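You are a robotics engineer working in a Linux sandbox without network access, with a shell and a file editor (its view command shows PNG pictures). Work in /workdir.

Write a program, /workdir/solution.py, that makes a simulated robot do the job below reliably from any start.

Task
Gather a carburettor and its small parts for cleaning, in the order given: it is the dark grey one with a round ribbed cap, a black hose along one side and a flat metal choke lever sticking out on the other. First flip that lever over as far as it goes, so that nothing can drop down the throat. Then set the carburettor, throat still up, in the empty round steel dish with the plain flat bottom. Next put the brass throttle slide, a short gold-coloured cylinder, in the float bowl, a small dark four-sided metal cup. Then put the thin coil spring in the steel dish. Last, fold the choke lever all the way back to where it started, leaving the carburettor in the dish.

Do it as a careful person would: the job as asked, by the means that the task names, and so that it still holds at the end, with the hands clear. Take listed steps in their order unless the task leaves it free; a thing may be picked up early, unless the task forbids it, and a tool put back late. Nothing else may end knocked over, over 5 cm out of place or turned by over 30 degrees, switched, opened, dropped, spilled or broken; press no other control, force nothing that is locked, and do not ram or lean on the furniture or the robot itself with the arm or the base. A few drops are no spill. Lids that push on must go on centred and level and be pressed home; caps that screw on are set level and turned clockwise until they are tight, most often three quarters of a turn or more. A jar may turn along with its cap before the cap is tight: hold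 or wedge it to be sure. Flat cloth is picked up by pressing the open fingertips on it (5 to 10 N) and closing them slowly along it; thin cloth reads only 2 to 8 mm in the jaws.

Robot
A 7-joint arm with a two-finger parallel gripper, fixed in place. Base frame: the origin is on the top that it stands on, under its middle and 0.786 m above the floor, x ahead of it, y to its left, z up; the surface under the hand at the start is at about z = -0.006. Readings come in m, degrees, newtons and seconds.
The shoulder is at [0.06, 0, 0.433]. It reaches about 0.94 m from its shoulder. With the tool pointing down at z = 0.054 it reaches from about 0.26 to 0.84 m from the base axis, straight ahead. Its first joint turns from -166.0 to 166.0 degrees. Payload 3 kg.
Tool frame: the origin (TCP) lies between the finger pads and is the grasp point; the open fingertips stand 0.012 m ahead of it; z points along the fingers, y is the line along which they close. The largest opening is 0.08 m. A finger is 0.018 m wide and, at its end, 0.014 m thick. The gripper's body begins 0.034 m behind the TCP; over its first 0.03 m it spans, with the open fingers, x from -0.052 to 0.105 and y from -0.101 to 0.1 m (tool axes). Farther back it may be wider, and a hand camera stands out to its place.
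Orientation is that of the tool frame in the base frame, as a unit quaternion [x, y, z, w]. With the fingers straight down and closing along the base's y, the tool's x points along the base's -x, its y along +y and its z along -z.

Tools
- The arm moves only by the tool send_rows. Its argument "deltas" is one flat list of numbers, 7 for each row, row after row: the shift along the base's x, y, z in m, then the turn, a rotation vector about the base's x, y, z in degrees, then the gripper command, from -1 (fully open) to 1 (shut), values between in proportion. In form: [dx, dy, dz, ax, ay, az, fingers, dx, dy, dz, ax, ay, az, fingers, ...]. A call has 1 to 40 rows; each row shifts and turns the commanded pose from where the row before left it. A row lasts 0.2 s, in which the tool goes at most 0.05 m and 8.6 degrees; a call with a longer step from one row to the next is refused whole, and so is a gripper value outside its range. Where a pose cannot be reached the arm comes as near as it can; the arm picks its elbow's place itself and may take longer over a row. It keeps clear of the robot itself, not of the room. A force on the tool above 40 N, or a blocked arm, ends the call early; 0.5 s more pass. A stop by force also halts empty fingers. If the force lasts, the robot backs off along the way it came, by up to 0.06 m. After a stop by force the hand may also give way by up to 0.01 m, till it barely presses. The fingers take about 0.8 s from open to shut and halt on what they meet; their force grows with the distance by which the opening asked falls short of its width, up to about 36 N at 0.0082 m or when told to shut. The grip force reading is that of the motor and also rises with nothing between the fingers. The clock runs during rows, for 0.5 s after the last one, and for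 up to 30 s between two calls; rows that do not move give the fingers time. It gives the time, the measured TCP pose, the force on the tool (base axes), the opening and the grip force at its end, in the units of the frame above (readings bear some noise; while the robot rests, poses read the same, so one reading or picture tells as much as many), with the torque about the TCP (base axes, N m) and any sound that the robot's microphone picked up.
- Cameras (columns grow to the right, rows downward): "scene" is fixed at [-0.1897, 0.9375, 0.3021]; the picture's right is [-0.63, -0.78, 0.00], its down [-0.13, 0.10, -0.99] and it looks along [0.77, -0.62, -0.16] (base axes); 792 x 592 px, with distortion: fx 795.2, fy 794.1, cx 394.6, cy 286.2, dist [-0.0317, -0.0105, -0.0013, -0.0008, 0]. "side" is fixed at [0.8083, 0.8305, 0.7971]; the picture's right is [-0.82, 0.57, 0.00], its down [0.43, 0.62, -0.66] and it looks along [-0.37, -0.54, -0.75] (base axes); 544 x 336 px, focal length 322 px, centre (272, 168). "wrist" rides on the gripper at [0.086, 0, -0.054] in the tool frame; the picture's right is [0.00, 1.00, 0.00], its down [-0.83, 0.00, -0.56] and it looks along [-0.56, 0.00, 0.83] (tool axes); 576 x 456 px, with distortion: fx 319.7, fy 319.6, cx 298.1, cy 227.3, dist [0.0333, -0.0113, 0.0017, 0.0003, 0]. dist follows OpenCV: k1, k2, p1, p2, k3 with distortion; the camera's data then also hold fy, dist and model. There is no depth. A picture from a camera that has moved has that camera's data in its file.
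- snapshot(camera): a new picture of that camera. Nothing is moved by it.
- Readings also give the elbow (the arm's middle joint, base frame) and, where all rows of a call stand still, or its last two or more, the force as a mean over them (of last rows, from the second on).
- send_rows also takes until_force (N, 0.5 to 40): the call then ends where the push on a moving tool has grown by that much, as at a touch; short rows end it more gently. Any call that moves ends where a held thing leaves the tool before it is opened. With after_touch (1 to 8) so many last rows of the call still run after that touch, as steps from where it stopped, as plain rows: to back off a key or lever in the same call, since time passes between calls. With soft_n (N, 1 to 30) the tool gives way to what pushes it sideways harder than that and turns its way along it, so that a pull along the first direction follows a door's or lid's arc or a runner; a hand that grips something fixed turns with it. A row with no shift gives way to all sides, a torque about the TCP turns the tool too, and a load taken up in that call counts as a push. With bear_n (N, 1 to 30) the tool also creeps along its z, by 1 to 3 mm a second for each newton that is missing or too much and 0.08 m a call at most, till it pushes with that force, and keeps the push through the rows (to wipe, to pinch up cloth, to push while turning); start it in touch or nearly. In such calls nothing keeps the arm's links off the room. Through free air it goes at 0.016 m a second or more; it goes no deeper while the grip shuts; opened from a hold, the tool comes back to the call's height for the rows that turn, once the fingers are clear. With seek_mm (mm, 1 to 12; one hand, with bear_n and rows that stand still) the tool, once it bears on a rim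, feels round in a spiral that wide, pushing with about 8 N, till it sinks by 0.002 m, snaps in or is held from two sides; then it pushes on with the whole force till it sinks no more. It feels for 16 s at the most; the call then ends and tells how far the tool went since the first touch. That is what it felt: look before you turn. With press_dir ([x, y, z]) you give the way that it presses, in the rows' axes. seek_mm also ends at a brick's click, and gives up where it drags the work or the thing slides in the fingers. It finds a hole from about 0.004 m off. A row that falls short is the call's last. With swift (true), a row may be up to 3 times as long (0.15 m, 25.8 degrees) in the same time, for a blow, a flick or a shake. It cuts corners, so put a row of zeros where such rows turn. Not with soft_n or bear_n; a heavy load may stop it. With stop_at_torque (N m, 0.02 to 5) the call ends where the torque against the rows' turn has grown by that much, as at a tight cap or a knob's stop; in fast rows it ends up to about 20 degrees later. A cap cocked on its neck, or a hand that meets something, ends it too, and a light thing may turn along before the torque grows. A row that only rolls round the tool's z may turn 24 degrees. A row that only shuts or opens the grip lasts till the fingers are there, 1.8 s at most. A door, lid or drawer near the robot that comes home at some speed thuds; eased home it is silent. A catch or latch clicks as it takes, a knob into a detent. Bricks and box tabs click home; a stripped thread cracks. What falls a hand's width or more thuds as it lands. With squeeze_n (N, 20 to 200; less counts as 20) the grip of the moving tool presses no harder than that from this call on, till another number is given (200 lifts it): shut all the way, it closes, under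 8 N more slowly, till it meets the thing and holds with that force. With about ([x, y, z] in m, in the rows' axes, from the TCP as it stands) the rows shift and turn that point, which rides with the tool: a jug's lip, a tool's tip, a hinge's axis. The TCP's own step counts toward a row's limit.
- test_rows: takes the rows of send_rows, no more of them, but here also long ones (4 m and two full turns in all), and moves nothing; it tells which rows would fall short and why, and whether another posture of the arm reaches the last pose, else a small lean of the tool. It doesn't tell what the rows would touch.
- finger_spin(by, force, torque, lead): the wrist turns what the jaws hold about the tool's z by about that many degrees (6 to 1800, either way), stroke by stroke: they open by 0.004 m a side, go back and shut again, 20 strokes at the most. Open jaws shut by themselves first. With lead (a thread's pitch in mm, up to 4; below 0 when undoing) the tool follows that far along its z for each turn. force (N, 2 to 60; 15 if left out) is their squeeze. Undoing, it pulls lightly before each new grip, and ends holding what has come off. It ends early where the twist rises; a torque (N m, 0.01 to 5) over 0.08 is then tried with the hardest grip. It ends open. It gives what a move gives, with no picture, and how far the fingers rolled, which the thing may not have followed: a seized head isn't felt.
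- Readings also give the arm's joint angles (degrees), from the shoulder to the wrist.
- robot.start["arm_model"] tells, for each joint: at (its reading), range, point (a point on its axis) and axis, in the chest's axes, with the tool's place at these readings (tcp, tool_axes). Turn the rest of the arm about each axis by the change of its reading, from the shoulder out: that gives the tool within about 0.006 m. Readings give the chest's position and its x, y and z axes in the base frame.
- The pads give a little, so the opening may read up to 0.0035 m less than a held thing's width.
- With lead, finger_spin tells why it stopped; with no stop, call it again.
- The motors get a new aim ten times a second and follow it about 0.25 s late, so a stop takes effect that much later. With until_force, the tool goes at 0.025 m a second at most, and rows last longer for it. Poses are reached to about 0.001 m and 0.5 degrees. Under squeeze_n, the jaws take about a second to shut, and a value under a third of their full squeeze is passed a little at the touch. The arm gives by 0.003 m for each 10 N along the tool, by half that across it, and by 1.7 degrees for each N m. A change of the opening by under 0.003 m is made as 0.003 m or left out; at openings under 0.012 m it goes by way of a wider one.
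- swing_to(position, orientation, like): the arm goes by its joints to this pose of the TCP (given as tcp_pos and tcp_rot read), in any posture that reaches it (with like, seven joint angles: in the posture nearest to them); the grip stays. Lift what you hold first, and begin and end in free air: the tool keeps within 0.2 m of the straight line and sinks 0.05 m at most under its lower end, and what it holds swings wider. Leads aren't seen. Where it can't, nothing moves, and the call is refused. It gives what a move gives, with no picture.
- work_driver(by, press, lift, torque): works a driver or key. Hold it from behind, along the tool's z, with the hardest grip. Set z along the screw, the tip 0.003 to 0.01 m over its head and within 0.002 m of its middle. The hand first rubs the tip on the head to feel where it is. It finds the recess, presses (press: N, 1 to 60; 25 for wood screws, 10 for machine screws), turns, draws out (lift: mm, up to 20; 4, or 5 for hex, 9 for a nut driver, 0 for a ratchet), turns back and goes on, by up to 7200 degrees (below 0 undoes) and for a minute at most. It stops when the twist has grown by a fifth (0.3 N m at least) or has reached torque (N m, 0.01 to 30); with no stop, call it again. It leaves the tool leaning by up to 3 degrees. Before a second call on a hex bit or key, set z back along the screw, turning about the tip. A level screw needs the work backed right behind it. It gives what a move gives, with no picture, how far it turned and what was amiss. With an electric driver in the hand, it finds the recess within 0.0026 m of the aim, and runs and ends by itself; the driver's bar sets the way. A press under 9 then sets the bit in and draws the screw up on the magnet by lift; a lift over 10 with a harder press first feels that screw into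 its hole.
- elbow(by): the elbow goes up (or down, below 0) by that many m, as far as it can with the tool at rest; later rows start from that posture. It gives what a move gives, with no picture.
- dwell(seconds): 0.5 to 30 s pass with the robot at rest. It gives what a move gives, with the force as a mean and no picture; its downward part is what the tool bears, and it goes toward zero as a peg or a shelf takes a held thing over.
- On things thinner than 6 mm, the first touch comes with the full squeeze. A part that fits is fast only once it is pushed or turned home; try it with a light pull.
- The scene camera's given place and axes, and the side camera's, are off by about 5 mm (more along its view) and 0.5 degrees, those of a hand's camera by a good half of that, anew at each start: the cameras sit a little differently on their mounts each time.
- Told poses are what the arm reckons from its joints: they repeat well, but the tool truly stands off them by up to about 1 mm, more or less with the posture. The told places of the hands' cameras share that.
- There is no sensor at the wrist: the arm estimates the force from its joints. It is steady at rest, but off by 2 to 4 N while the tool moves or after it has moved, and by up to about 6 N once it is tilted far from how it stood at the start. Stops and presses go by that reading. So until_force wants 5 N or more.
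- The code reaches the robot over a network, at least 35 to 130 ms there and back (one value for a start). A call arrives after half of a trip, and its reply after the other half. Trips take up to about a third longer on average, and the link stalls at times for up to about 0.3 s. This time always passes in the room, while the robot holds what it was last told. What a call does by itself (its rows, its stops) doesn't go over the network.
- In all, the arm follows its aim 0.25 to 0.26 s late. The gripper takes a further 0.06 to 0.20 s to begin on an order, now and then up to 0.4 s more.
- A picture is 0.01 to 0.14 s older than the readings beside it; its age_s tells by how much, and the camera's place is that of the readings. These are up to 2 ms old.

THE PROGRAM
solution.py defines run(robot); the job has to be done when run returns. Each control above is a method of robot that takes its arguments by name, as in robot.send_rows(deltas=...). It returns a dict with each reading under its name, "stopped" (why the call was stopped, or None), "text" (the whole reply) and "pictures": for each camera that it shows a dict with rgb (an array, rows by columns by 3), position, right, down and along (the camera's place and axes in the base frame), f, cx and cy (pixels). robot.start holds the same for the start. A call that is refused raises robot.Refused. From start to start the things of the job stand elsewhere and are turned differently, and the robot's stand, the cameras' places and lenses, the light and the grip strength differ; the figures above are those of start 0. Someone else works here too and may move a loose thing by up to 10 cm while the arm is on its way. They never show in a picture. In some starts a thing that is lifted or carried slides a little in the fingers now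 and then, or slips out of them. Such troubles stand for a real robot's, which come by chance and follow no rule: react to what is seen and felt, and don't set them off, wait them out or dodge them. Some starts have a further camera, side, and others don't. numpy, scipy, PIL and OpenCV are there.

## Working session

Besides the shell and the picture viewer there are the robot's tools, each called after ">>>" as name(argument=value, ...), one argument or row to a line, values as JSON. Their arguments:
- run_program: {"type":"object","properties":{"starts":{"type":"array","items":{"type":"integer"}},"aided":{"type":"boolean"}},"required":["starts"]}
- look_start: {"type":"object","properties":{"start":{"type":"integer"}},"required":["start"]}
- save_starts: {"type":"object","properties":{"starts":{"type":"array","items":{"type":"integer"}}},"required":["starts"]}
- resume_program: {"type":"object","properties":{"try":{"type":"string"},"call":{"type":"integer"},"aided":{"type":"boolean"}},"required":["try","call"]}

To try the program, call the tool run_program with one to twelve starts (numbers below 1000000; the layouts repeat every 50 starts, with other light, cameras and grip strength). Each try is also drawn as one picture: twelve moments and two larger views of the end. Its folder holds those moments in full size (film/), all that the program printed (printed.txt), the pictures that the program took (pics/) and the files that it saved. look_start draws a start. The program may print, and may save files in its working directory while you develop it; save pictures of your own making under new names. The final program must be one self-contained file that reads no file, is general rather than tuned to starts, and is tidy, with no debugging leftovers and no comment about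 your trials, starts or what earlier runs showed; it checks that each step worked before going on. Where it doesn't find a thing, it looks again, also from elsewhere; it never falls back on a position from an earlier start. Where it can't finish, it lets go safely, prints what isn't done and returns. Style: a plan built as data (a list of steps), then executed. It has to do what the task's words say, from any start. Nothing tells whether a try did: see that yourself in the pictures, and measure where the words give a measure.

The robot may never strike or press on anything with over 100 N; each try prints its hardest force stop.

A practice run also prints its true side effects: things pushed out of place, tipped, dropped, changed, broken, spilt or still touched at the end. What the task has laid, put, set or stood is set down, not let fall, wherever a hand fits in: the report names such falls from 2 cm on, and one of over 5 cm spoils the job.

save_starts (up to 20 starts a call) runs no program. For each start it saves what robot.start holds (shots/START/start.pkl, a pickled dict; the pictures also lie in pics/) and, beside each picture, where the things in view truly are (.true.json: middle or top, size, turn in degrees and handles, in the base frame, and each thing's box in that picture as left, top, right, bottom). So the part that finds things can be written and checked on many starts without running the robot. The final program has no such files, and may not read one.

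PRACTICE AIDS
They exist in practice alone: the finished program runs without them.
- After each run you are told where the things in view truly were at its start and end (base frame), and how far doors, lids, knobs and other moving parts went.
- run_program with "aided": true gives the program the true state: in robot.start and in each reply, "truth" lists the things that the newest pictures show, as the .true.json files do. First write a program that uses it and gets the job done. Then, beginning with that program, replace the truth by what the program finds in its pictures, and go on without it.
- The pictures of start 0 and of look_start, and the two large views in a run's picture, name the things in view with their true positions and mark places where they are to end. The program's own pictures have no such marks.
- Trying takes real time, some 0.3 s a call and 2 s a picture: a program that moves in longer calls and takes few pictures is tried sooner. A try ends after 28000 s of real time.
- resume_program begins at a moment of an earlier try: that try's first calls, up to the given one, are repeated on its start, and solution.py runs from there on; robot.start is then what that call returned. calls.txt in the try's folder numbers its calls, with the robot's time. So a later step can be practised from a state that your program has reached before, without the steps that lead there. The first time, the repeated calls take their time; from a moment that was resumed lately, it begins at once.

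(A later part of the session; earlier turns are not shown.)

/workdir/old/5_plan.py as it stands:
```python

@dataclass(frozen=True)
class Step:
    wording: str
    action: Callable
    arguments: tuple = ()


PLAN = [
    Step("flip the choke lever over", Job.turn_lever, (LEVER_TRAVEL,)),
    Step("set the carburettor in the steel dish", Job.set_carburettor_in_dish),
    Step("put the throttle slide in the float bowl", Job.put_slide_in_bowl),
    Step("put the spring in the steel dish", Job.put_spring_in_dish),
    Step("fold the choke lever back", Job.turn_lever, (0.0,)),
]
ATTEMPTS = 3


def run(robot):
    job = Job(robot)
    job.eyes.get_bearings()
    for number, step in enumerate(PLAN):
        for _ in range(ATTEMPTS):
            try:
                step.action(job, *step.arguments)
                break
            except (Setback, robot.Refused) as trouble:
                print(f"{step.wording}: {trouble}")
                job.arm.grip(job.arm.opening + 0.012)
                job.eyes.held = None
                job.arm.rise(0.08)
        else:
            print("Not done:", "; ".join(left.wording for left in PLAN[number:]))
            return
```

```bash
cd /workdir && cat src/3c_eyes.py src/4_job.py src/5_plan.py
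```

```text
# ---------------------------------------------------------------- finding the things

class Eyes:
    """Finds the things with the hand camera and remembers where they were last seen."""

    def __init__(self, robot, arm):
        self.robot, self.arm = robot, arm
        self.mount, self.bench = np.zeros(6), BENCH_GUESS
        self.places = {}
        self.load = []               # the solids of what the jaws hold, in the tool frame
        self.overhead = None         # of the latest view
        self.wide_views = []
        self.viewpoints = iter(())   # what is left of the current round over the bench

    def look(self):
        picture = self.robot.snapshot(camera="wrist")["pictures"]["wrist"]
        view = take_view(picture, self.arm.pose, self.arm.opening, self.mount, self.load)
        self.overhead = Overhead(view, self.bench, least_seen=0.35 if self.load else 0.7)
        return view

    def get_bearings(self):
        """Finds the carburettor, and from views round it the camera's mount and the bench's height."""
        self.arm.grip(MAX_OPENING)
        self.mount, _ = calibrate([self.look()], up(self.bench))
        middle = np.append(self.find(CARBURETTOR).at[:2], self.bench)
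        bearing = self.arm.bearing(middle)
        views = [self.look() for twist, pitch, distance in ((0, 0, 0.26), (90, 25, 0.3), (175, 0, 0.28))
                 if self.face(middle, distance, bearing + twist, pitch)]
        self.mount, self.bench = calibrate(views or [self.look()], middle)
        self.wide_views = [replace(view, mount=self.mount) for view in self.wide_views + views]
        self.viewpoints = iter(())

    def face(self, target, distance, yaw, pitch=22):
        """Aims the camera at a point, from as near to the given view as the arm can."""
        def option(turn, tilt, farther):
            pose = Pose(np.zeros(3), yaw + turn, pitch + tilt)
            pose = pose.putting(CAMERA_AT + (distance + farther) * CAMERA_ALONG, target)
            pose = pose.moved(up(max(0.0, TRAVEL_HEIGHT - 0.02 - pose.at[2])))
            return Option(abs(turn) / 120 + abs(tilt) / 15 + farther / 0.05, [pose])

        views = product(range(-160, 181, 20), (0, -11, 11, -22, 22), (0, 0.04, 0.08, 0.15))
        best = self.arm.choose(option(*view) for view in views)
        if best:
            self.arm.width = MAX_OPENING
            self.arm.travel(best.way[0])
        return best is not None

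    def spot(self, thing, around, radius, levels=None, enough=1.0):
        """Whether the latest view shows the thing near a point; if so, its place is noted."""
        levels = levels or ((0.0, DISH_FLOOR) if thing is CARBURETTOR else (0.0,))
        best = max((self.overhead.search(thing, np.append(around[:2], self.bench + level), radius)[0]
                    for level in levels), key=lambda sighting: sighting.score)
        if best.score >= enough:
            self.places[thing] = best.place
        return best.score >= enough

    def confirm(self, thing):
        """Where the thing is now, by a look from where the hand stands."""
        self.look()
        if not self.spot(thing, self.places[thing].at, 0.13):
            raise Setback(f"the {thing.name} is no longer seen where it was")
        return self.places[thing]

    def inspect(self, thing, lead, sides=1):
        """Whether a close look, from one of so many sides, shows the thing near a point."""
        distance = 0.27 if thing in (CARBURETTOR, DISH) else 0.21
        for side in range(sides):
            target, yaw = np.append(lead[:2], self.bench), self.arm.pose.yaw + 100 * (side > 0)
            for _ in range(3):
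                if not self.face(target, distance, yaw):
                    return False
                self.look()
                if not self.spot(thing, target, 0.13):
                    break
                if apart(self.places[thing].at, target) < 0.04:
                    return True
                target = np.append(self.places[thing].at[:2], self.bench)
        return False

    def round_of_views(self, stagger):
        """Poses that look round from where the hand is, or down on the bench about the carburettor."""
        arm = self.arm
        middle, extent = (self.places[CARBURETTOR].at, 0.46) if CARBURETTOR in self.places else (arm.pose.at, 0.27)
        if CARBURETTOR not in self.places:
            for twist in (0, -90, 90, 180):
                yield arm.eased(Pose(np.append(middle[:2], 0.33), arm.bearing(middle) + twist))
        poses = []
        for (radius, pitch), step in product(((0.34, 25), (0.52, 20), (0.68, 5)), range(-2, 3)):
            bearing = arm.bearing(middle) + np.degrees((step + stagger) * 0.33 / radius)
            poses.append(Pose(arm.shoulder * [1, 1, 0] + radius * heading(bearing) + up(0.2), bearing, pitch))
        poses = [pose for pose in poses if apart(pose.at, middle) < extent]
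        while poses:
            poses.sort(key=lambda pose: apart(pose.at, middle) + 2 * apart(pose.at, arm.pose.at))
            yield poses.pop(0)

    def leads(self, thing):
        """Points where the thing may be: by earlier views, then by new ones, at last the faint hints."""
        hints = []

        def strong_hints(views):
            for view in views:
                middle = view.points(view.lens[0][:2, 2], self.bench)[0]
                hints.extend(Overhead(view, self.bench).search(thing, middle, 1.2 * (view.at[2] - self.bench)))
            hints.sort(key=lambda hint: -hint.score)
            return [hint.place.at for hint in hints if hint.score > 0.95]

        yield from strong_hints(self.wide_views)
        for stagger in (0.0, 0.5, None):
            for pose in self.viewpoints:
                if self.arm.choose([Option(0, [pose])]):
                    self.arm.width = MAX_OPENING
                    self.arm.travel(pose)
                    self.wide_views = self.wide_views[-24:] + [self.look()]
                    yield from strong_hints(self.wide_views[-1:])
            if stagger is not None:
                self.viewpoints = self.round_of_views(stagger)
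        yield from (hint.place.at for hint in hints[:25] if hint.score > 0.6)

    def find(self, thing):
        """Where the thing is now, by a close look; the hand goes looking for it if need be."""
        if thing in self.places and self.inspect(thing, self.places[thing].at, sides=2):
            return self.places[thing]
        tried = []
        for lead in self.leads(thing):
            if all(apart(lead, other) > 0.04 for other in tried):
                tried.append(lead)
                if self.inspect(thing, lead, sides=2):
                    return self.places[thing]
        raise Setback(f"the {thing.name} is nowhere to be seen")

# ---------------------------------------------------------------- grips

HAND_UNDERSIDE = np.vstack([box((-0.022, 0.022), np.linspace(-0.101, 0.101, 11), (-0.034,)),
                            box((-0.052, 0.045, 0.075, 0.105), (-0.016, 0.016), (-0.04,))])


def finger_tips(opening):
    outside = opening / 2 + FINGER_THICKNESS
    return box((-PAD_HALF_WIDTH, PAD_HALF_WIDTH), (-outside, outside), (TIP,))


def lowest(pose, points):
    return pose.point(points)[:, 2].min()


def lever_grip(carburettor, angle, side):
    direction = carburettor.yaw + LEVER_HEADING + angle
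    return Pose(carburettor.point(PIVOT) + LEVER_GRIP_RADIUS * heading(direction) + up(0.006), direction + side)


def lever_swing(carburettor, angle, goal, side):
    """Poses that swing the pinched lever past its goal, so that it surely meets its stop."""
    beyond = goal + (18 if goal else -14)
    return [lever_grip(carburettor, on_the_way, side) for on_the_way in np.linspace(angle, beyond, 17)]


def throat_grip(carburettor, side, pitch):
    pose = Pose(np.zeros(3), carburettor.yaw + side, pitch).putting(up(0.005), carburettor.point(THROAT))
    return pose.moved(up(carburettor.point(THROAT)[2] - TIP - lowest(pose, finger_tips(0))))


def rod_grip(place, width, offset, bite, turn, pitch, roll):
    """A grip on a lying cylinder, `offset` from its middle, the pads reaching `bite` below its axis.

    `turn` is the tool's yaw against the cylinder's; the jaws straighten what is askew.
    """
    skew = np.radians(abs(wrap(2 * turn)) / 2)
    opening = width / np.cos(skew) + 2 * PAD_HALF_WIDTH * np.tan(skew) + 0.013
    pose = Pose(np.zeros(3), place.yaw + turn, pitch, roll)
    tip_low = lowest(pose, finger_tips(opening))
    room = width / 2 + tip_low - lowest(pose, box((-PAD_HALF_WIDTH, PAD_HALF_WIDTH), (0,), (TIP,)))
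    gap = max(0.0005, room - bite)
    pad = np.array([-0.008 * np.sin(np.radians(pitch)), 0.0, 0.0])
    pad[2] = (tip_low - gap + width / 2 - pose.point(pad)[2]) / pose.point(up(1))[2]
    pose = pose.putting(pad, place.point([np.sign(np.cos(np.radians(turn))) * offset, 0, width / 2]))
    cost = np.degrees(skew) / 15 + pitch / 30 + abs(roll) / 5 if room >= 0.003 else np.inf
    return Option(cost, [pose.moved(up(HOVER)), pose], opening)


def slide_offset(pitch):
    """A pitched hand takes the slide off its middle, so that the slide can dip into the bowl."""
    return 0.009 if pitch >= 20 else 0.0


def rod_in_jaws(pose, place, width):
    """Where a lying cylinder comes to be once the jaws have shut on it at this pose."""
    along = Place(pose.at, pose.yaw).own(place.at)[0]
    aside = (pose.at[2] - place.at[2] - width / 2) * np.tan(np.radians(pose.roll))
    return Place(np.append(Place(pose.at, pose.yaw).point([along, aside, 0])[:2], place.at[2]), pose.yaw)


def play_in_bowl(turn):
    """How far the slide, lying at this angle in the bowl, can be off the middle along and across it."""
    along, across, _ = np.abs(heading(turn))
    return (BOWL_INSIDE - SLIDE_LENGTH * np.array([along, across]) - SLIDE_WIDTH * np.array([across, along])) / 2


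def slide_releases(bowl, middle, pitch):
    """Ways to hold the slide (its middle in the tool frame) in the bowl, the fingertips just over the rim."""
    for turn, tilt in product(range(0, 360, 10), (0, -10, 10, -20, 20)):
        if pitch + tilt >= 0:
            pose = Pose(np.zeros(3), bowl.yaw + turn, pitch + tilt).putting(middle, bowl.at)
            pose = pose.moved(up(bowl.at[2] + BOWL_RIM + 0.001 - lowest(pose, finger_tips(SLIDE_WIDTH))))
            cost = abs(tilt) / 20 + max(0.0, 0.005 - play_in_bowl(turn).min()) / 0.002
            yield Option(cost, [pose.putting(up(0.065), pose.at), pose], SLIDE_WIDTH + 0.006)


def spring_release(dish, carburettor_yaw, middle, pitch):
    """The pose that stands the spring's free end on the dish's floor, on the lever's side."""
    tilt = 34.0
    pose = Pose(np.zeros(3), carburettor_yaw - 3, pitch - tilt, 5.0)
    rise = SPRING_LENGTH / 2 * np.sin(np.radians(tilt)) + SPRING_WIDTH / 2 * np.cos(np.radians(tilt))
    return pose.putting(middle, Place(dish.at, carburettor_yaw).point([-0.004, -0.05, DISH_FLOOR + rise]))


# ---------------------------------------------------------------- the steps

@dataclass(frozen=True)
class Hold:
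    thing: Thing
    taken_at: Pose
    taken_from: Place

    @property
    def middle(self):
        """Of a held cylinder, in the tool frame."""
        return self.taken_at.own(self.taken_from.at + up(self.thing.width / 2))


class Job:
    def __init__(self, robot):
        self.arm = Arm(robot)
        self.eyes = Eyes(robot, self.arm)
        self.hold = None

    def uncrowded(self, option, spared):
        """The option with a cost for bringing the hand near the bench or near other things."""
        pose = option.way[-1]
        points = pose.point(np.vstack([HAND_UNDERSIDE, finger_tips(option.opening)]))
        others = [thing.clearance(place, points) for thing, place in self.eyes.places.items() if thing not in spared]
        clearance = min([lowest(pose, HAND_UNDERSIDE) - self.eyes.bench - 0.008, *others])
        return replace(option, cost=option.cost + max(0.0, 0.005 - clearance) / 0.002 if clearance > -0.008 else np.inf)

    def approach(self, thing, options, height=TRAVEL_HEIGHT):
        """Goes to the first pose of the best of options(place), and looks if the thing is still there.

        Gives that option with its way set right by what was seen.
        """
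        for _ in range(3):
            expected = self.eyes.places[thing]
            option = self.arm.choose(options(expected), height)
            if not option:
                raise Setback(f"the arm can't get at the {thing.name}")
            if not self.hold:
                self.arm.width = option.opening
            self.arm.travel(option.way[0], height)
            self.check_hold()
            seen = self.eyes.confirm(thing)
            turn = wrap((seen.yaw - expected.yaw) * 360 / thing.period) * thing.period / 360 if thing.period else 0.0
            if apart(seen.at, expected.at) < 0.01 and abs(turn) < 8:
                now = Place(seen.at, expected.yaw + turn)
                way = [replace(pose, at=now.point(expected.own(pose.at)), yaw=pose.yaw + turn) for pose in option.way]
                return replace(option, way=way)
        raise Setback(f"the {thing.name} keeps moving")

    def lower(self, pose, early=0.002, late=0.0, step=0.004):
        """Feels the way down to a pose, or `late` below it; tells whether it came within `early` of it."""
        for _ in range(2):
            self.arm.feel(pose.moved(up(-late)), step=step)
            self.check_hold()
            if self.arm.pose.at[2] < pose.at[2] + early:
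                return True
        return False

    def check_hold(self):
        if self.hold and abs(self.arm.opening - self.hold.thing.width) > 0.0045:
            raise Setback(f"the {self.hold.thing.name} is not rightly in the jaws")

    def take(self, thing, place):
        self.arm.grip(0)
        self.hold = Hold(thing, self.arm.pose, place)
        self.eyes.load = [self.arm.pose.own(solid) for solid in thing.solids(place)]
        self.check_hold()

    def release(self, gap):
        """Opens the jaws by so much, and notes where what they held is to be looked for."""
        self.arm.grip(min(MAX_OPENING, self.arm.opening + gap))
        if self.hold:
            self.eyes.places[self.hold.thing] = Place(np.append(self.arm.pose.at[:2], self.eyes.bench), 0.0)
        self.hold, self.eyes.load = None, []

    def withdraw(self):
        """Sets down what is still held, if possible where it came from, and lifts the hand clear."""
        arm = self.arm
        if self.hold and arm.opening > 0.003:
            back = self.hold.taken_at
            try:
                if apart(arm.pose.at, back.at) > 0.005:
                    arm.travel(back.moved(up(0.03)))
                arm.feel(back)
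            except (Setback, arm.robot.Refused):
                arm.feel(arm.pose.moved(up(back.at[2] - arm.pose.at[2])))
        if arm.width == 0:
            self.release(0.012)
        arm.rise(max(0.01, TRAVEL_HEIGHT - arm.pose.at[2]), step=0.02)

    def get_bearings(self):
        self.eyes.get_bearings()

    def sees_carburettor(self):
        return self.eyes.find(CARBURETTOR) is not None

    def turn_lever(self, goal):
        """Pinches the lever and swings it about its pivot: a push would turn the whole carburettor."""
        arm, eyes = self.arm, self.eyes
        angle = np.clip(self.lever_angle(), 0, LEVER_TRAVEL)

        def options(carburettor):
            for side in (0, 180):
                swing = lever_swing(carburettor, angle, goal, side)
                yield Option(0, [swing[0].moved(up(HOVER + 0.02)), *swing], 0.024)

        _, grip, *swing = self.approach(CARBURETTOR, options).way
        arm.move(grip.moved(up(0.028)))
        if not self.lower(grip, early=0.003):
            raise Setback("something is in the way at the choke lever")
        arm.grip(0)
        if abs(arm.opening - 0.0065) > 0.004:
            raise Setback("the choke lever is not in the jaws")
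        arm.move(*swing)
        self.release(0.016)
        arm.rise(HOVER)

    def lever_angle(self):
        carburettor = self.eyes.find(CARBURETTOR)
        return self.eyes.overhead.lever_angle(carburettor)

    def flip_lever(self):
        self.turn_lever(LEVER_TRAVEL)

    def lever_is_flipped(self):
        return self.lever_angle() > LEVER_TRAVEL - 3

    def fold_lever(self):
        self.turn_lever(0.0)

    def lever_is_folded(self):
        return self.lever_angle() < 3

    def dish_settings(self, dish, grip, carburettor):
        """Ways to set the gripped carburettor in the dish, turned so that the later steps are in reach."""
        arm = self.arm
        for turn in range(-180, 180, 15):
            yaw = carburettor.yaw + turn
            centred = Place(dish.at + up(DISH_FLOOR), yaw)
            seated = Place(centred.point(-DISH_MIDDLE), yaw)
            over, down = (replace(grip, at=place.point(carburettor.own(grip.at)), yaw=grip.yaw + turn)
                          for place in (centred, seated))
            later = min(arm.strain(*lever_swing(seated, LEVER_TRAVEL, 0.0, side)[::8]) for side in (0, 180))
            later += arm.strain(spring_release(dish, yaw, np.array([0.015, 0.0, 0.021]), 32))
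            yield Option(abs(turn) / 180 + min(later, 10), [over.moved(up(DISH_RIM)), over.moved(up(0.008)), down])

    def set_carburettor_in_dish(self):
        arm, eyes = self.arm, self.eyes
        dish = eyes.find(DISH)
        eyes.find(CARBURETTOR)

        def options(carburettor):
            for side, pitch in product((90, -90), (0, 12, 24)):
                pose = throat_grip(carburettor, side, pitch)
                onward = min(way.cost + arm.strain(*way.way) for way in self.dish_settings(dish, pose, carburettor))
                yield Option(pitch / 8 + onward, [pose.moved(up(HOVER)), pose], THROAT_WIDTH + 0.014)

        _, grip = self.approach(CARBURETTOR, options).way
        arm.move(grip.moved(up(0.018)))
        if not self.lower(grip, early=0.005, late=0.004, step=0.002):
            raise Setback("something is in the way at the carburettor's throat")
        self.take(CARBURETTOR, eyes.places[CARBURETTOR])
        height = arm.pose.at[2] + eyes.bench - self.hold.taken_from.at[2] + DISH_FLOOR + DISH_RIM
        arm.rise(height - arm.pose.at[2], step=0.015)
        _, over, down = self.approach(
            DISH, lambda place: self.dish_settings(place, self.hold.taken_at, self.hold.taken_from), height).way
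        if not self.lower(over, early=0.005):
            raise Setback("something is in the way at the dish")
        arm.feel(replace(down, at=np.append(down.at[:2], arm.pose.at[2])))
        self.lower(down, late=0.005, step=0.002)
        self.release(0.014)
        arm.rise(HOVER)

    def carburettor_is_in_dish(self):
        eyes = self.eyes
        carburettor = eyes.find(CARBURETTOR)
        return carburettor.at[2] > eyes.bench + DISH_FLOOR / 2 and eyes.spot(DISH, carburettor.at, 0.02)

    def pick_rod(self, thing, options):
        """Takes a lying cylinder, having felt for the bench beside it, and lifts it."""
        arm, eyes = self.arm, self.eyes
        option = self.approach(thing, options)
        grip, tips = option.way[-1], finger_tips(option.opening)
        gap = lowest(grip, tips) - eyes.bench
        arm.move(grip.moved(up(thing.width + 0.006 - gap)), step=0.025)
        if not self.lower(grip.moved(up(-gap)), early=0.005, late=0.006, step=0.002):
            raise Setback(f"something is in the way at the {thing.name}")
        felt = up(lowest(arm.pose, tips) - eyes.bench)
        arm.move(grip.moved(felt))
        place = eyes.places[thing]
        self.take(thing, rod_in_jaws(arm.pose, replace(place, at=place.at + felt), thing.width))
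        arm.rise(0.03, step=0.015)
        self.check_hold()

    def put_slide_in_bowl(self):
        arm, eyes = self.arm, self.eyes
        eyes.find(BOWL)
        eyes.find(SLIDE)

        def releases(bowl, hold):
            ways = slide_releases(bowl, hold.middle, round(hold.taken_at.pitch, -1))
            return [self.uncrowded(way, spared=(SLIDE, BOWL)) for way in ways]

        def grips(slide):
            for pitch in (0, 10, 20, 30):
                ways = [rod_grip(slide, SLIDE_WIDTH, slide_offset(pitch), 0.0055 if pitch else 0.004, end + skew, pitch, roll)
                        for end, skew, roll in product((0, 180), (0, -15, 15, -30, 30), (0, -5, 5, -10, 10))]
                onward = min(way.cost + arm.strain(*way.way)
                             for way in releases(eyes.places[BOWL], Hold(SLIDE, ways[0].way[-1], slide)))
                yield from (self.uncrowded(replace(way, cost=way.cost + onward), spared=(SLIDE,)) for way in ways)

        self.pick_rod(SLIDE, grips)
        _, release = self.approach(BOWL, lambda bowl: releases(bowl, self.hold), height=0.11).way
        arm.move(release.moved(up(0.014)), step=0.02)
        if not self.lower(release, early=0.005):
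            raise Setback("something is in the way at the float bowl")
        self.release(0.007)
        arm.rise(HOVER)

    def slide_is_in_bowl(self):
        eyes = self.eyes
        bowl = eyes.find(BOWL)
        if not eyes.spot(SLIDE, bowl.at, 0.02, levels=(BOWL_FLOOR,), enough=0.85):
            return False
        slide = eyes.places[SLIDE]
        return bool(np.all(abs(bowl.own(slide.at)[:2]) < play_in_bowl(slide.yaw - bowl.yaw) + 0.005))

    def put_spring_in_dish(self):
        arm, eyes = self.arm, self.eyes
        eyes.find(SPRING)

        def grips(spring):
            for end, skew, pitch, roll in product((0, 180), range(-40, 41, 10), (32, 40), (0, -4, 4)):
                way = rod_grip(spring, SPRING_WIDTH, SPRING_LENGTH / 2 - 0.007, 0.005, end + skew, pitch, roll)
                yield self.uncrowded(way, spared=(SPRING,))

        def releases(dish):
            for turn in (0, -8, 8):
                pose = spring_release(dish, eyes.places[CARBURETTOR].yaw + turn, self.hold.middle, self.hold.taken_at.pitch)
                yield Option(abs(turn), [pose.moved(up(HOVER)), pose])

        self.pick_rod(SPRING, grips)
        _, release = self.approach(DISH, releases).way
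        arm.move(release.moved(up(0.06)))
        if not self.lower(release, early=0.012):
            raise Setback("something is in the way in the dish")
        self.release(0.006)
        arm.rise(HOVER, step=0.02)

    def spring_is_in_dish(self):
        eyes = self.eyes
        for turn in (90, 20, 160):
            dish, yaw = eyes.places[DISH], eyes.places[CARBURETTOR].yaw
            if eyes.face(Place(dish.at, yaw).point([0, -0.045, 0]), 0.23, yaw + turn):
                eyes.confirm(DISH)
                if eyes.spot(SPRING, eyes.places[DISH].at, 0.06, levels=(DISH_FLOOR,), enough=0.65):
                    return True
        return False

# ---------------------------------------------------------------- the plan

@dataclass(frozen=True)
class Step:
    wording: str
    act: Callable
    is_done: Callable


PLAN = [
    Step("find the carburettor", Job.get_bearings, Job.sees_carburettor),
    Step("flip the choke lever over", Job.flip_lever, Job.lever_is_flipped),
    Step("set the carburettor in the steel dish", Job.set_carburettor_in_dish, Job.carburettor_is_in_dish),
    Step("put the throttle slide in the float bowl", Job.put_slide_in_bowl, Job.slide_is_in_bowl),
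    Step("put the spring in the steel dish", Job.put_spring_in_dish, Job.spring_is_in_dish),
    Step("fold the choke lever back", Job.fold_lever, Job.lever_is_folded),
]
ATTEMPTS = 5


def carry_out(job, step):
    """Tries a step until it is seen to be done; tells whether it came to that."""
    def attempt(action):
        try:
            return action(job)
        except (Setback, job.arm.robot.Refused) as trouble:
            print(f"{step.wording}: {trouble}")
            with suppress(Setback, job.arm.robot.Refused):
                job.withdraw()
            return False

    for _ in range(ATTEMPTS):
        attempt(step.act)
        if attempt(step.is_done):
            return True
    return False


def run(robot):
    job = Job(robot)
    for number, step in enumerate(PLAN):
        if not carry_out(job, step):
            print("Not done:", "; ".join(left.wording for left in PLAN[number:]))
            return
    print("All steps are done.")
```

```bash
cd /workdir && cat dev/spy.py build.sh; ls runs | tail -5; grep -v "^  *move\|^ *rows" runs/011_start1/log.txt | head -5
```

```text
import pickle, sys, time
LOG=open('log.txt','w')
def log(*a): print(*a,file=LOG,flush=True)
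TRUTH={}
NAME={CARBURETTOR:'lever-choke carburettor',DISH:'steel parts dish',SLIDE:'brass throttle slide',BOWL:'large float bowl',SPRING:'throttle spring'}
JOB=[]; LAST={}
def note(r):
    for t in r.get('truth') or []:
        TRUTH[t['name']]=t; o=LAST.setdefault(t['name'],t); h=JOB and JOB[0].hold
        if h and NAME[h.thing]==t['name'] and 'tcp_pos' in r:
            m=JOB[0].arm.pose.own(np.array(t['centre']))-h.taken_at.own(h.taken_from.at+up(0.036 if h.thing is CARBURETTOR else h.thing.width/2))
            log('        in hand',np.round(m*1e3,1),t.get('tilt'),'SLID' if np.abs(m).max()>0.004 else ''); LAST[t['name']]=t
        elif t['name'] in NAME.values() and (np.abs(np.subtract(o['centre'],t['centre'])).max()>0.0025 or abs(o['yaw']-t['yaw'])>2):
            log('        ~',t['name'],t['centre'],t.get('yaw'),t.get('tilt'),'by',np.round(1e3*np.subtract(t['centre'],o['centre'])),t['yaw']-o['yaw'],'MOVED' if apart(t['centre'],o['centre'])>0.025 else ''); LAST[t['name']]=t
_init=Job.__init__
def init(s,robot): _init(s,robot); JOB.append(s); note(robot.start)
Job.__init__=init
_send=Arm.send
def send(self,rows,**o):
    s=_send(self,rows,**o); r=self.reading; p=self.pose
    log(f"t{r['t']} n{len(rows)} {'feel' if o else ''} {r['tcp_pos']} ypr {p.yaw:.0f} {p.pitch:.0f} {p.roll:.0f} F{r['force']} o{r['opening']} {(r['stopped'] or '')[:90]}", [l[:150] for l in r['text'].split('\n') if 'reach' in l or 'sound' in l or 'heard' in l] or '')
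    note(r); return s
Arm.send=send
_reaches=Arm.reaches
def reaches(self,*p):
    ok=_reaches(self,*p)
    if not ok: log('   unreachable',np.round(p[-1].at,3),round(self.twist(p[-1])),p[-1].pitch,round(self.spare_reach(p[-1]),4),self.robot.test_rows(deltas=np.ravel(self.rows(p,0.15,45)).tolist())['text'][:130])
    return ok
Arm.reaches=reaches
class Tap:
    n=0
    def __init__(s,robot): s.robot=robot
    def snapshot(s,camera):
        r=s.robot.snapshot(camera=camera); note(r); pic=dict(r['pictures']['wrist']); j=JOB[0]
        f=sys._getframe(2); tag=f.f_code.co_name
        if tag=='<listcomp>': tag='calib'
        if tag=='get_bearings' and 'middle' in f.f_locals: tag='calib'
        if tag=='leads': tag='survey'
        elif 'thing' in f.f_locals: tag+='_'+f.f_locals['thing'].name.split()[-1]
        pic['png']=cv2.imencode('.png',pic.pop('rgb'))[1]
        pickle.dump(dict(pic=pic,T=dict(TRUTH),reading={k:j.arm.reading[k] for k in('tcp_pos','tcp_rot','opening')},held=j.hold and NAME[j.hold.thing],load=j.eyes.load,tag=tag,mount=j.eyes.mount,bench=j.eyes.bench,hold=j.hold and (j.hold.taken_at.at,j.hold.taken_at.yaw,j.hold.taken_at.pitch,j.hold.taken_at.roll,j.hold.taken_from.at,j.hold.taken_from.yaw)),open(f's{s.n:03d}_{tag}.pkl','wb')); log('  pic',s.n,tag); s.n+=1
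        return r
_einit=Eyes.__init__
def einit(s,robot,arm): _einit(s,Tap(robot),arm)
Eyes.__init__=einit
_search=Overhead.search
def search(s,thing,around,radius,count=4):
    r=_search(s,thing,around,radius,count); t=TRUTH.get(NAME[thing]); b=r[0]
    if radius<0.2 or b.score>0.9: log(f"    see {thing.name} z{1e3*(around[2]-s.bench):.0f} {b.score:.2f} {np.round(b.place.at[:2],4)} {b.place.yaw:.1f}",f"err {1e3*apart(b.place.at,t['centre']):.1f}" if t else '')
    return r
Overhead.search=search
_la=Overhead.lever_angle
def la(s,c): a=_la(s,c); log('    lever',a,TRUTH.get('choke lever',{}).get('now')); return a
Overhead.lever_angle=la
_co=carry_out
def carry_out(job,step):
    log('STEP',step.wording,'bench',round(job.eyes.bench,4),np.round(job.eyes.mount*1e3,1)); return _co(job,step)
_print=print
def print(*a,**k):
    _print(*a,**k)
    if not k: _print('PRINT',*a,file=LOG,flush=True)
python3 - "$@" <<'P'
import sys
parts=[open(f'src/{f}.py').read().strip('\n') for f in '1_head 2_arm 3a_view 3b_models 3c_eyes 4_job 5_plan'.split()]
if 'spy' in sys.argv: parts.append(open('dev/spy.py').read())
open('solution.py','w').write('\n\n\n'.join(parts)+'\n')
P
python3 -c "import solution" && wc -l solution.py
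010_start16
010_start25
010_start32
011_start0
011_start1
STEP find the carburettor bench -0.005 [0. 0. 0. 0. 0. 0.]
t0.8 n1  [0.4557, 0.1669, 0.2865] ypr -0 0 0 F[0.0, 0.0, -0.1] o0.0799  
  pic 0 get_bearings
t2.6 n4  [0.4562, 0.1669, 0.3302] ypr 23 -0 -0 F[0.3, -0.3, -0.3] o0.0799  
  pic 1 survey
```

```bash
cd /workdir && cut -c1-170 runs/011_start1/log.txt | grep -v "^t[0-9]" | head -200; grep -n "stop\|force" runs/011_start0/log.txt | cut -c1-220
```

```text
STEP find the carburettor bench -0.005 [0. 0. 0. 0. 0. 0.]
  pic 0 get_bearings
  pic 1 survey
  pic 2 survey
  pic 3 survey
    see carburettor z-0 1.11 [0.3135 0.3787] -1.0 err 7.2
  pic 4 inspect_carburettor
    see carburettor z0 1.36 [0.3111 0.383 ] -1.0 err 2.3
    see carburettor z14 0.97 [0.3103 0.3789] 355.0 err 6.1
  pic 5 calib
  pic 6 calib
  pic 7 calib
  pic 8 inspect_carburettor
    see carburettor z0 1.31 [0.3104 0.3853] 0.7 err 0.5
    see carburettor z14 1.02 [0.3142 0.3884] -1.6 err 5.4
STEP flip the choke lever over bench -0.0088 [ 4.2 -2.8 -3.7  6.1 -3.7  1.4]
  pic 9 inspect_carburettor
    see carburettor z0 1.31 [0.3105 0.3853] 0.7 err 0.6
    see carburettor z14 1.05 [0.3142 0.389 ] -1.3 err 5.8
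    lever -2.0 0.0
  pic 10 confirm_carburettor
    see carburettor z0 1.24 [0.3104 0.3847] -1.0 err 0.4
    see carburettor z14 0.90 [0.3101 0.3725] -3.3 err 12.5
        ~ lever-choke carburettor [0.309, 0.381, 0.029] 103.0 90 by [-1. -4.  1.] 14.0 
  pic 11 inspect_carburettor
    see carburettor z0 1.34 [0.3092 0.3811] 12.6 err 0.2
    see carburettor z14 1.04 [0.3133 0.3793] 17.2 err 4.6
    lever 51.0 50.0
STEP set the carburettor in the steel dish bench -0.0088 [ 4.2 -2.8 -3.7  6.1 -3.7  1.4]
    see steel dish z-0 1.53 [0.3978 0.1586] 0.0 err 0.9
    see steel dish z-0 1.68 [0.3972 0.1593] 0.0 err 0.4
    see steel dish z-0 1.70 [0.3987 0.1582] 0.0 err 1.9
    see steel dish z-0 0.94 [0.3977 0.1611] 0.0 err 2.2
  pic 12 inspect_dish
    see steel dish z0 1.65 [0.3976 0.1582] 0.0 err 1.0
  pic 13 inspect_carburettor
    see carburettor z0 1.34 [0.309  0.3811] 13.3 err 0.1
    see carburettor z14 1.03 [0.3129 0.3774] 6.7 err 5.3
  pic 14 confirm_carburettor
    see carburettor z0 1.26 [0.309  0.3809] 12.6 err 0.1
    see carburettor z14 0.86 [0.3093 0.371 ] 13.9 err 10.0
        in hand [-0.2  0.5 -1.3] 90 
        in hand [-0.8  0.7 -1.2] 90 
  pic 15 confirm_dish
    see steel dish z0 1.63 [0.3971 0.1578] 0.0 err 1.2
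        in hand [-0.4  0.  -0.7] 90 
        in hand [-0.6  0.4 -1.5] 89 
        in hand [-0.3  0.7 -1.2] 90 
        in hand [ 0.2  0.1 -0.9] 90 
  pic 16 inspect_carburettor
    see carburettor z0 1.16 [0.3977 0.1718] 11.7 err 6.4
    see carburettor z14 1.36 [0.3958 0.1658] 12.6 err 0.8
    see steel dish z0 1.67 [0.3971 0.1582] 0.0 err 0.8
STEP put the throttle slide in the float bowl bench -0.0088 [ 4.2 -2.8 -3.7  6.1 -3.7  1.4]
    see float bowl z-0 1.11 [0.3698 0.5664] 101.6 err 0.5
    see float bowl z-0 1.23 [0.3701 0.5678] 102.6 err 1.8
    see float bowl z-0 1.30 [0.3699 0.5665] 103.0 err 0.5
  pic 17 inspect_bowl
    see float bowl z0 1.54 [0.3703 0.5658] 102.6 err 0.4
    see throttle slide z-0 1.12 [0.2195 0.6303] 97.4 err 0.6
  pic 18 inspect_slide
    see throttle slide z0 1.75 [0.2199 0.6298] 99.7 err 0.2
  pic 19 confirm_slide
    see throttle slide z0 1.68 [0.2201 0.63  ] 100.0 err 0.1
        in hand [-0.  -0.   0.6] 1 
        in hand [ 0.3 -0.1  0.5] 0 
  pic 20 confirm_bowl
    see float bowl z0 1.38 [0.3705 0.5659] 102.3 err 0.5
        in hand [0.1 0.5 0.4] 0 
        in hand [0.4 0.7 0.6] 1 
        in hand [-0.5  2.5 16.6] 18 SLID
  pic 21 inspect_bowl
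    see float bowl z0 1.58 [0.3708 0.5661] 102.6 err 0.8
    see throttle slide z3 1.60 [0.3681 0.5659] 103.3 err 0.9
STEP put the spring in the steel dish bench -0.0088 [ 4.2 -2.8 -3.7  6.1 -3.7  1.4]
  pic 22 survey
  pic 23 survey
  pic 24 survey
  pic 25 survey
  pic 26 survey
  pic 27 survey
  pic 28 survey
  pic 29 survey
  pic 30 survey
  pic 31 survey
  pic 32 survey
  pic 33 survey
  pic 34 survey
  pic 35 survey
  pic 36 survey
  pic 37 survey
  pic 38 survey
    see spring z-0 1.07 [0.2341 0.7437] 77.4 err 4.4
  pic 39 inspect_spring
    see spring z0 2.45 [0.2361 0.7486] 79.0 err 1.3
  pic 40 confirm_spring
    see spring z0 2.52 [0.2355 0.7468] 79.3 err 1.3
        in hand [0.9 0.4 0.9] 1 
        in hand [ 1.2 -0.4  0.3] 34 
  pic 41 confirm_dish
    see steel dish z0 1.24 [0.3961 0.1582] 0.0 err 1.2
        in hand [ 0.8 -0.7  0.7] 34 
        in hand [ 1.  -0.3 -0.1] 33 
        in hand [-2.2 -0.5 15.9] 18 SLID
  pic 42 confirm_dish
    see steel dish z0 1.30 [0.3977 0.1576] 0.0 err 0.8
    see spring z14 1.01 [0.4082 0.1115] 11.3 err 2.7
STEP fold the choke lever back bench -0.0088 [ 4.2 -2.8 -3.7  6.1 -3.7  1.4]
  pic 43 inspect_carburettor
    see carburettor z0 1.17 [0.3975 0.1719] 11.3 err 6.1
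    see carburettor z14 1.37 [0.3961 0.1658] 12.3 err 0.2
    lever 51.5 50.0
  pic 44 confirm_carburettor
    see carburettor z0 1.06 [0.3874 0.1757] 13.0 err 12.9
    see carburettor z14 1.22 [0.3957 0.1661] 14.3 err 0.4
        ~ lever-choke carburettor [0.396, 0.171, 0.042] 93.0 90 by [1. 5. 0.] -10.0 
  pic 45 inspect_carburettor
    see carburettor z0 1.22 [0.3998 0.1761] 1.6 err 6.4
    see carburettor z14 1.42 [0.3961 0.1704] 2.6 err 0.6
    lever -0.5 0.0
PRINT All steps are done.
65:t68.3 n11 feel [0.4891, 0.3005, 0.0657] ypr 58 -0 -0 F[0.5, 0.1, -0.2] o0.046 stopped in row 11: the force on the tool changed by as much as was asked; the commanded po 
77:t80.5 n7 feel [0.5457, 0.5961, 0.0797] ypr 133 -0 -0 F[0.5, 0.8, -2.0] o0.031 stopped in row 7: the force on the tool changed by as much as was asked; the commanded pos 
103:t102.2 n15 feel [0.3749, 0.004, 0.0063] ypr 131 0 -0 F[-0.4, 0.2, -0.3] o0.0305 stopped in row 13: the force on the tool passed its limit at 40 N (the readings are from a 
135:t126.7 n12 feel [0.4764, 0.2041, 0.0091] ypr 121 32 -0 F[0.7, 1.8, -1.0] o0.0235 stopped in row 10: the force on the tool changed by as much as was asked; the commanded po 
146:t140.1 n16 feel [0.4907, 0.6332, 0.0497] ypr -142 -2 5 F[1.0, 0.6, 0.5] o0.0092 stopped in row 16: the force on the tool changed by as much as was asked; the commanded po 
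```

```bash
cd /workdir && sed -n 96,110p runs/011_start0/log.txt | cut -c1-260; grep -n "40 N" runs/0*/log.txt | cut -c1-160; tail -5 runs/011_start0/printed.txt; grep -n "102\.\|99\.\|98\." runs/011_start0/calls.txt | cut -c1-300
```

```text
t94.0 n5  [0.3718, 0.0184, 0.1204] ypr 92 22 -0 F[-0.1, 1.4, -0.4] o0.08  
  pic 20 inspect_slide
    see throttle slide z0 1.53 [0.3726 0.0028] 132.4 err 1.4
t97.6 n12  [0.3715, 0.0031, 0.0985] ypr 133 -0 -0 F[0.8, 1.4, -1.0] o0.0305  
  pic 21 confirm_slide
    see throttle slide z0 1.44 [0.3735 0.0037] 131.4 err 0.9
t99.1 n3  [0.3742, 0.0042, 0.0273] ypr 131 0 0 F[0.7, 0.1, -1.8] o0.0305  
t102.2 n15 feel [0.3749, 0.004, 0.0063] ypr 131 0 -0 F[-0.4, 0.2, -0.3] o0.0305 stopped in row 13: the force on the tool passed its limit at 40 N (the readings are from a 
t103.0 n1  [0.3733, 0.0039, 0.0104] ypr 132 0 -0 F[-0.5, 1.2, -0.4] o0.0305  
t104.2 n1  [0.3732, 0.0038, 0.0103] ypr 132 0 -0 F[-0.5, 1.3, -0.3] o0.016  
t105.4 n3  [0.373, 0.0038, 0.0402] ypr 132 0 -0 F[1.4, 1.8, -1.3] o0.016  
        in hand [ 1.  -0.1  0.7] 0 
t108.1 n9  [0.3347, 0.1265, 0.0953] ypr 112 0 -0 F[0.0, 0.1, -1.5] o0.016  
        in hand [0.3 0.1 0.8] 0 
  pic 22 confirm_bowl
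runs/011_start0/log.txt:103:t102.2 n15 feel [0.3749, 0.004, 0.0063] ypr 131 0 -0 F[-0.4, 0.2, -0.3] o0.0305 stopped in row 13: the force on the tool passed its 
All steps are done.
81:81 99.1 s send_rows
82:82 102.2 s send_rows
```

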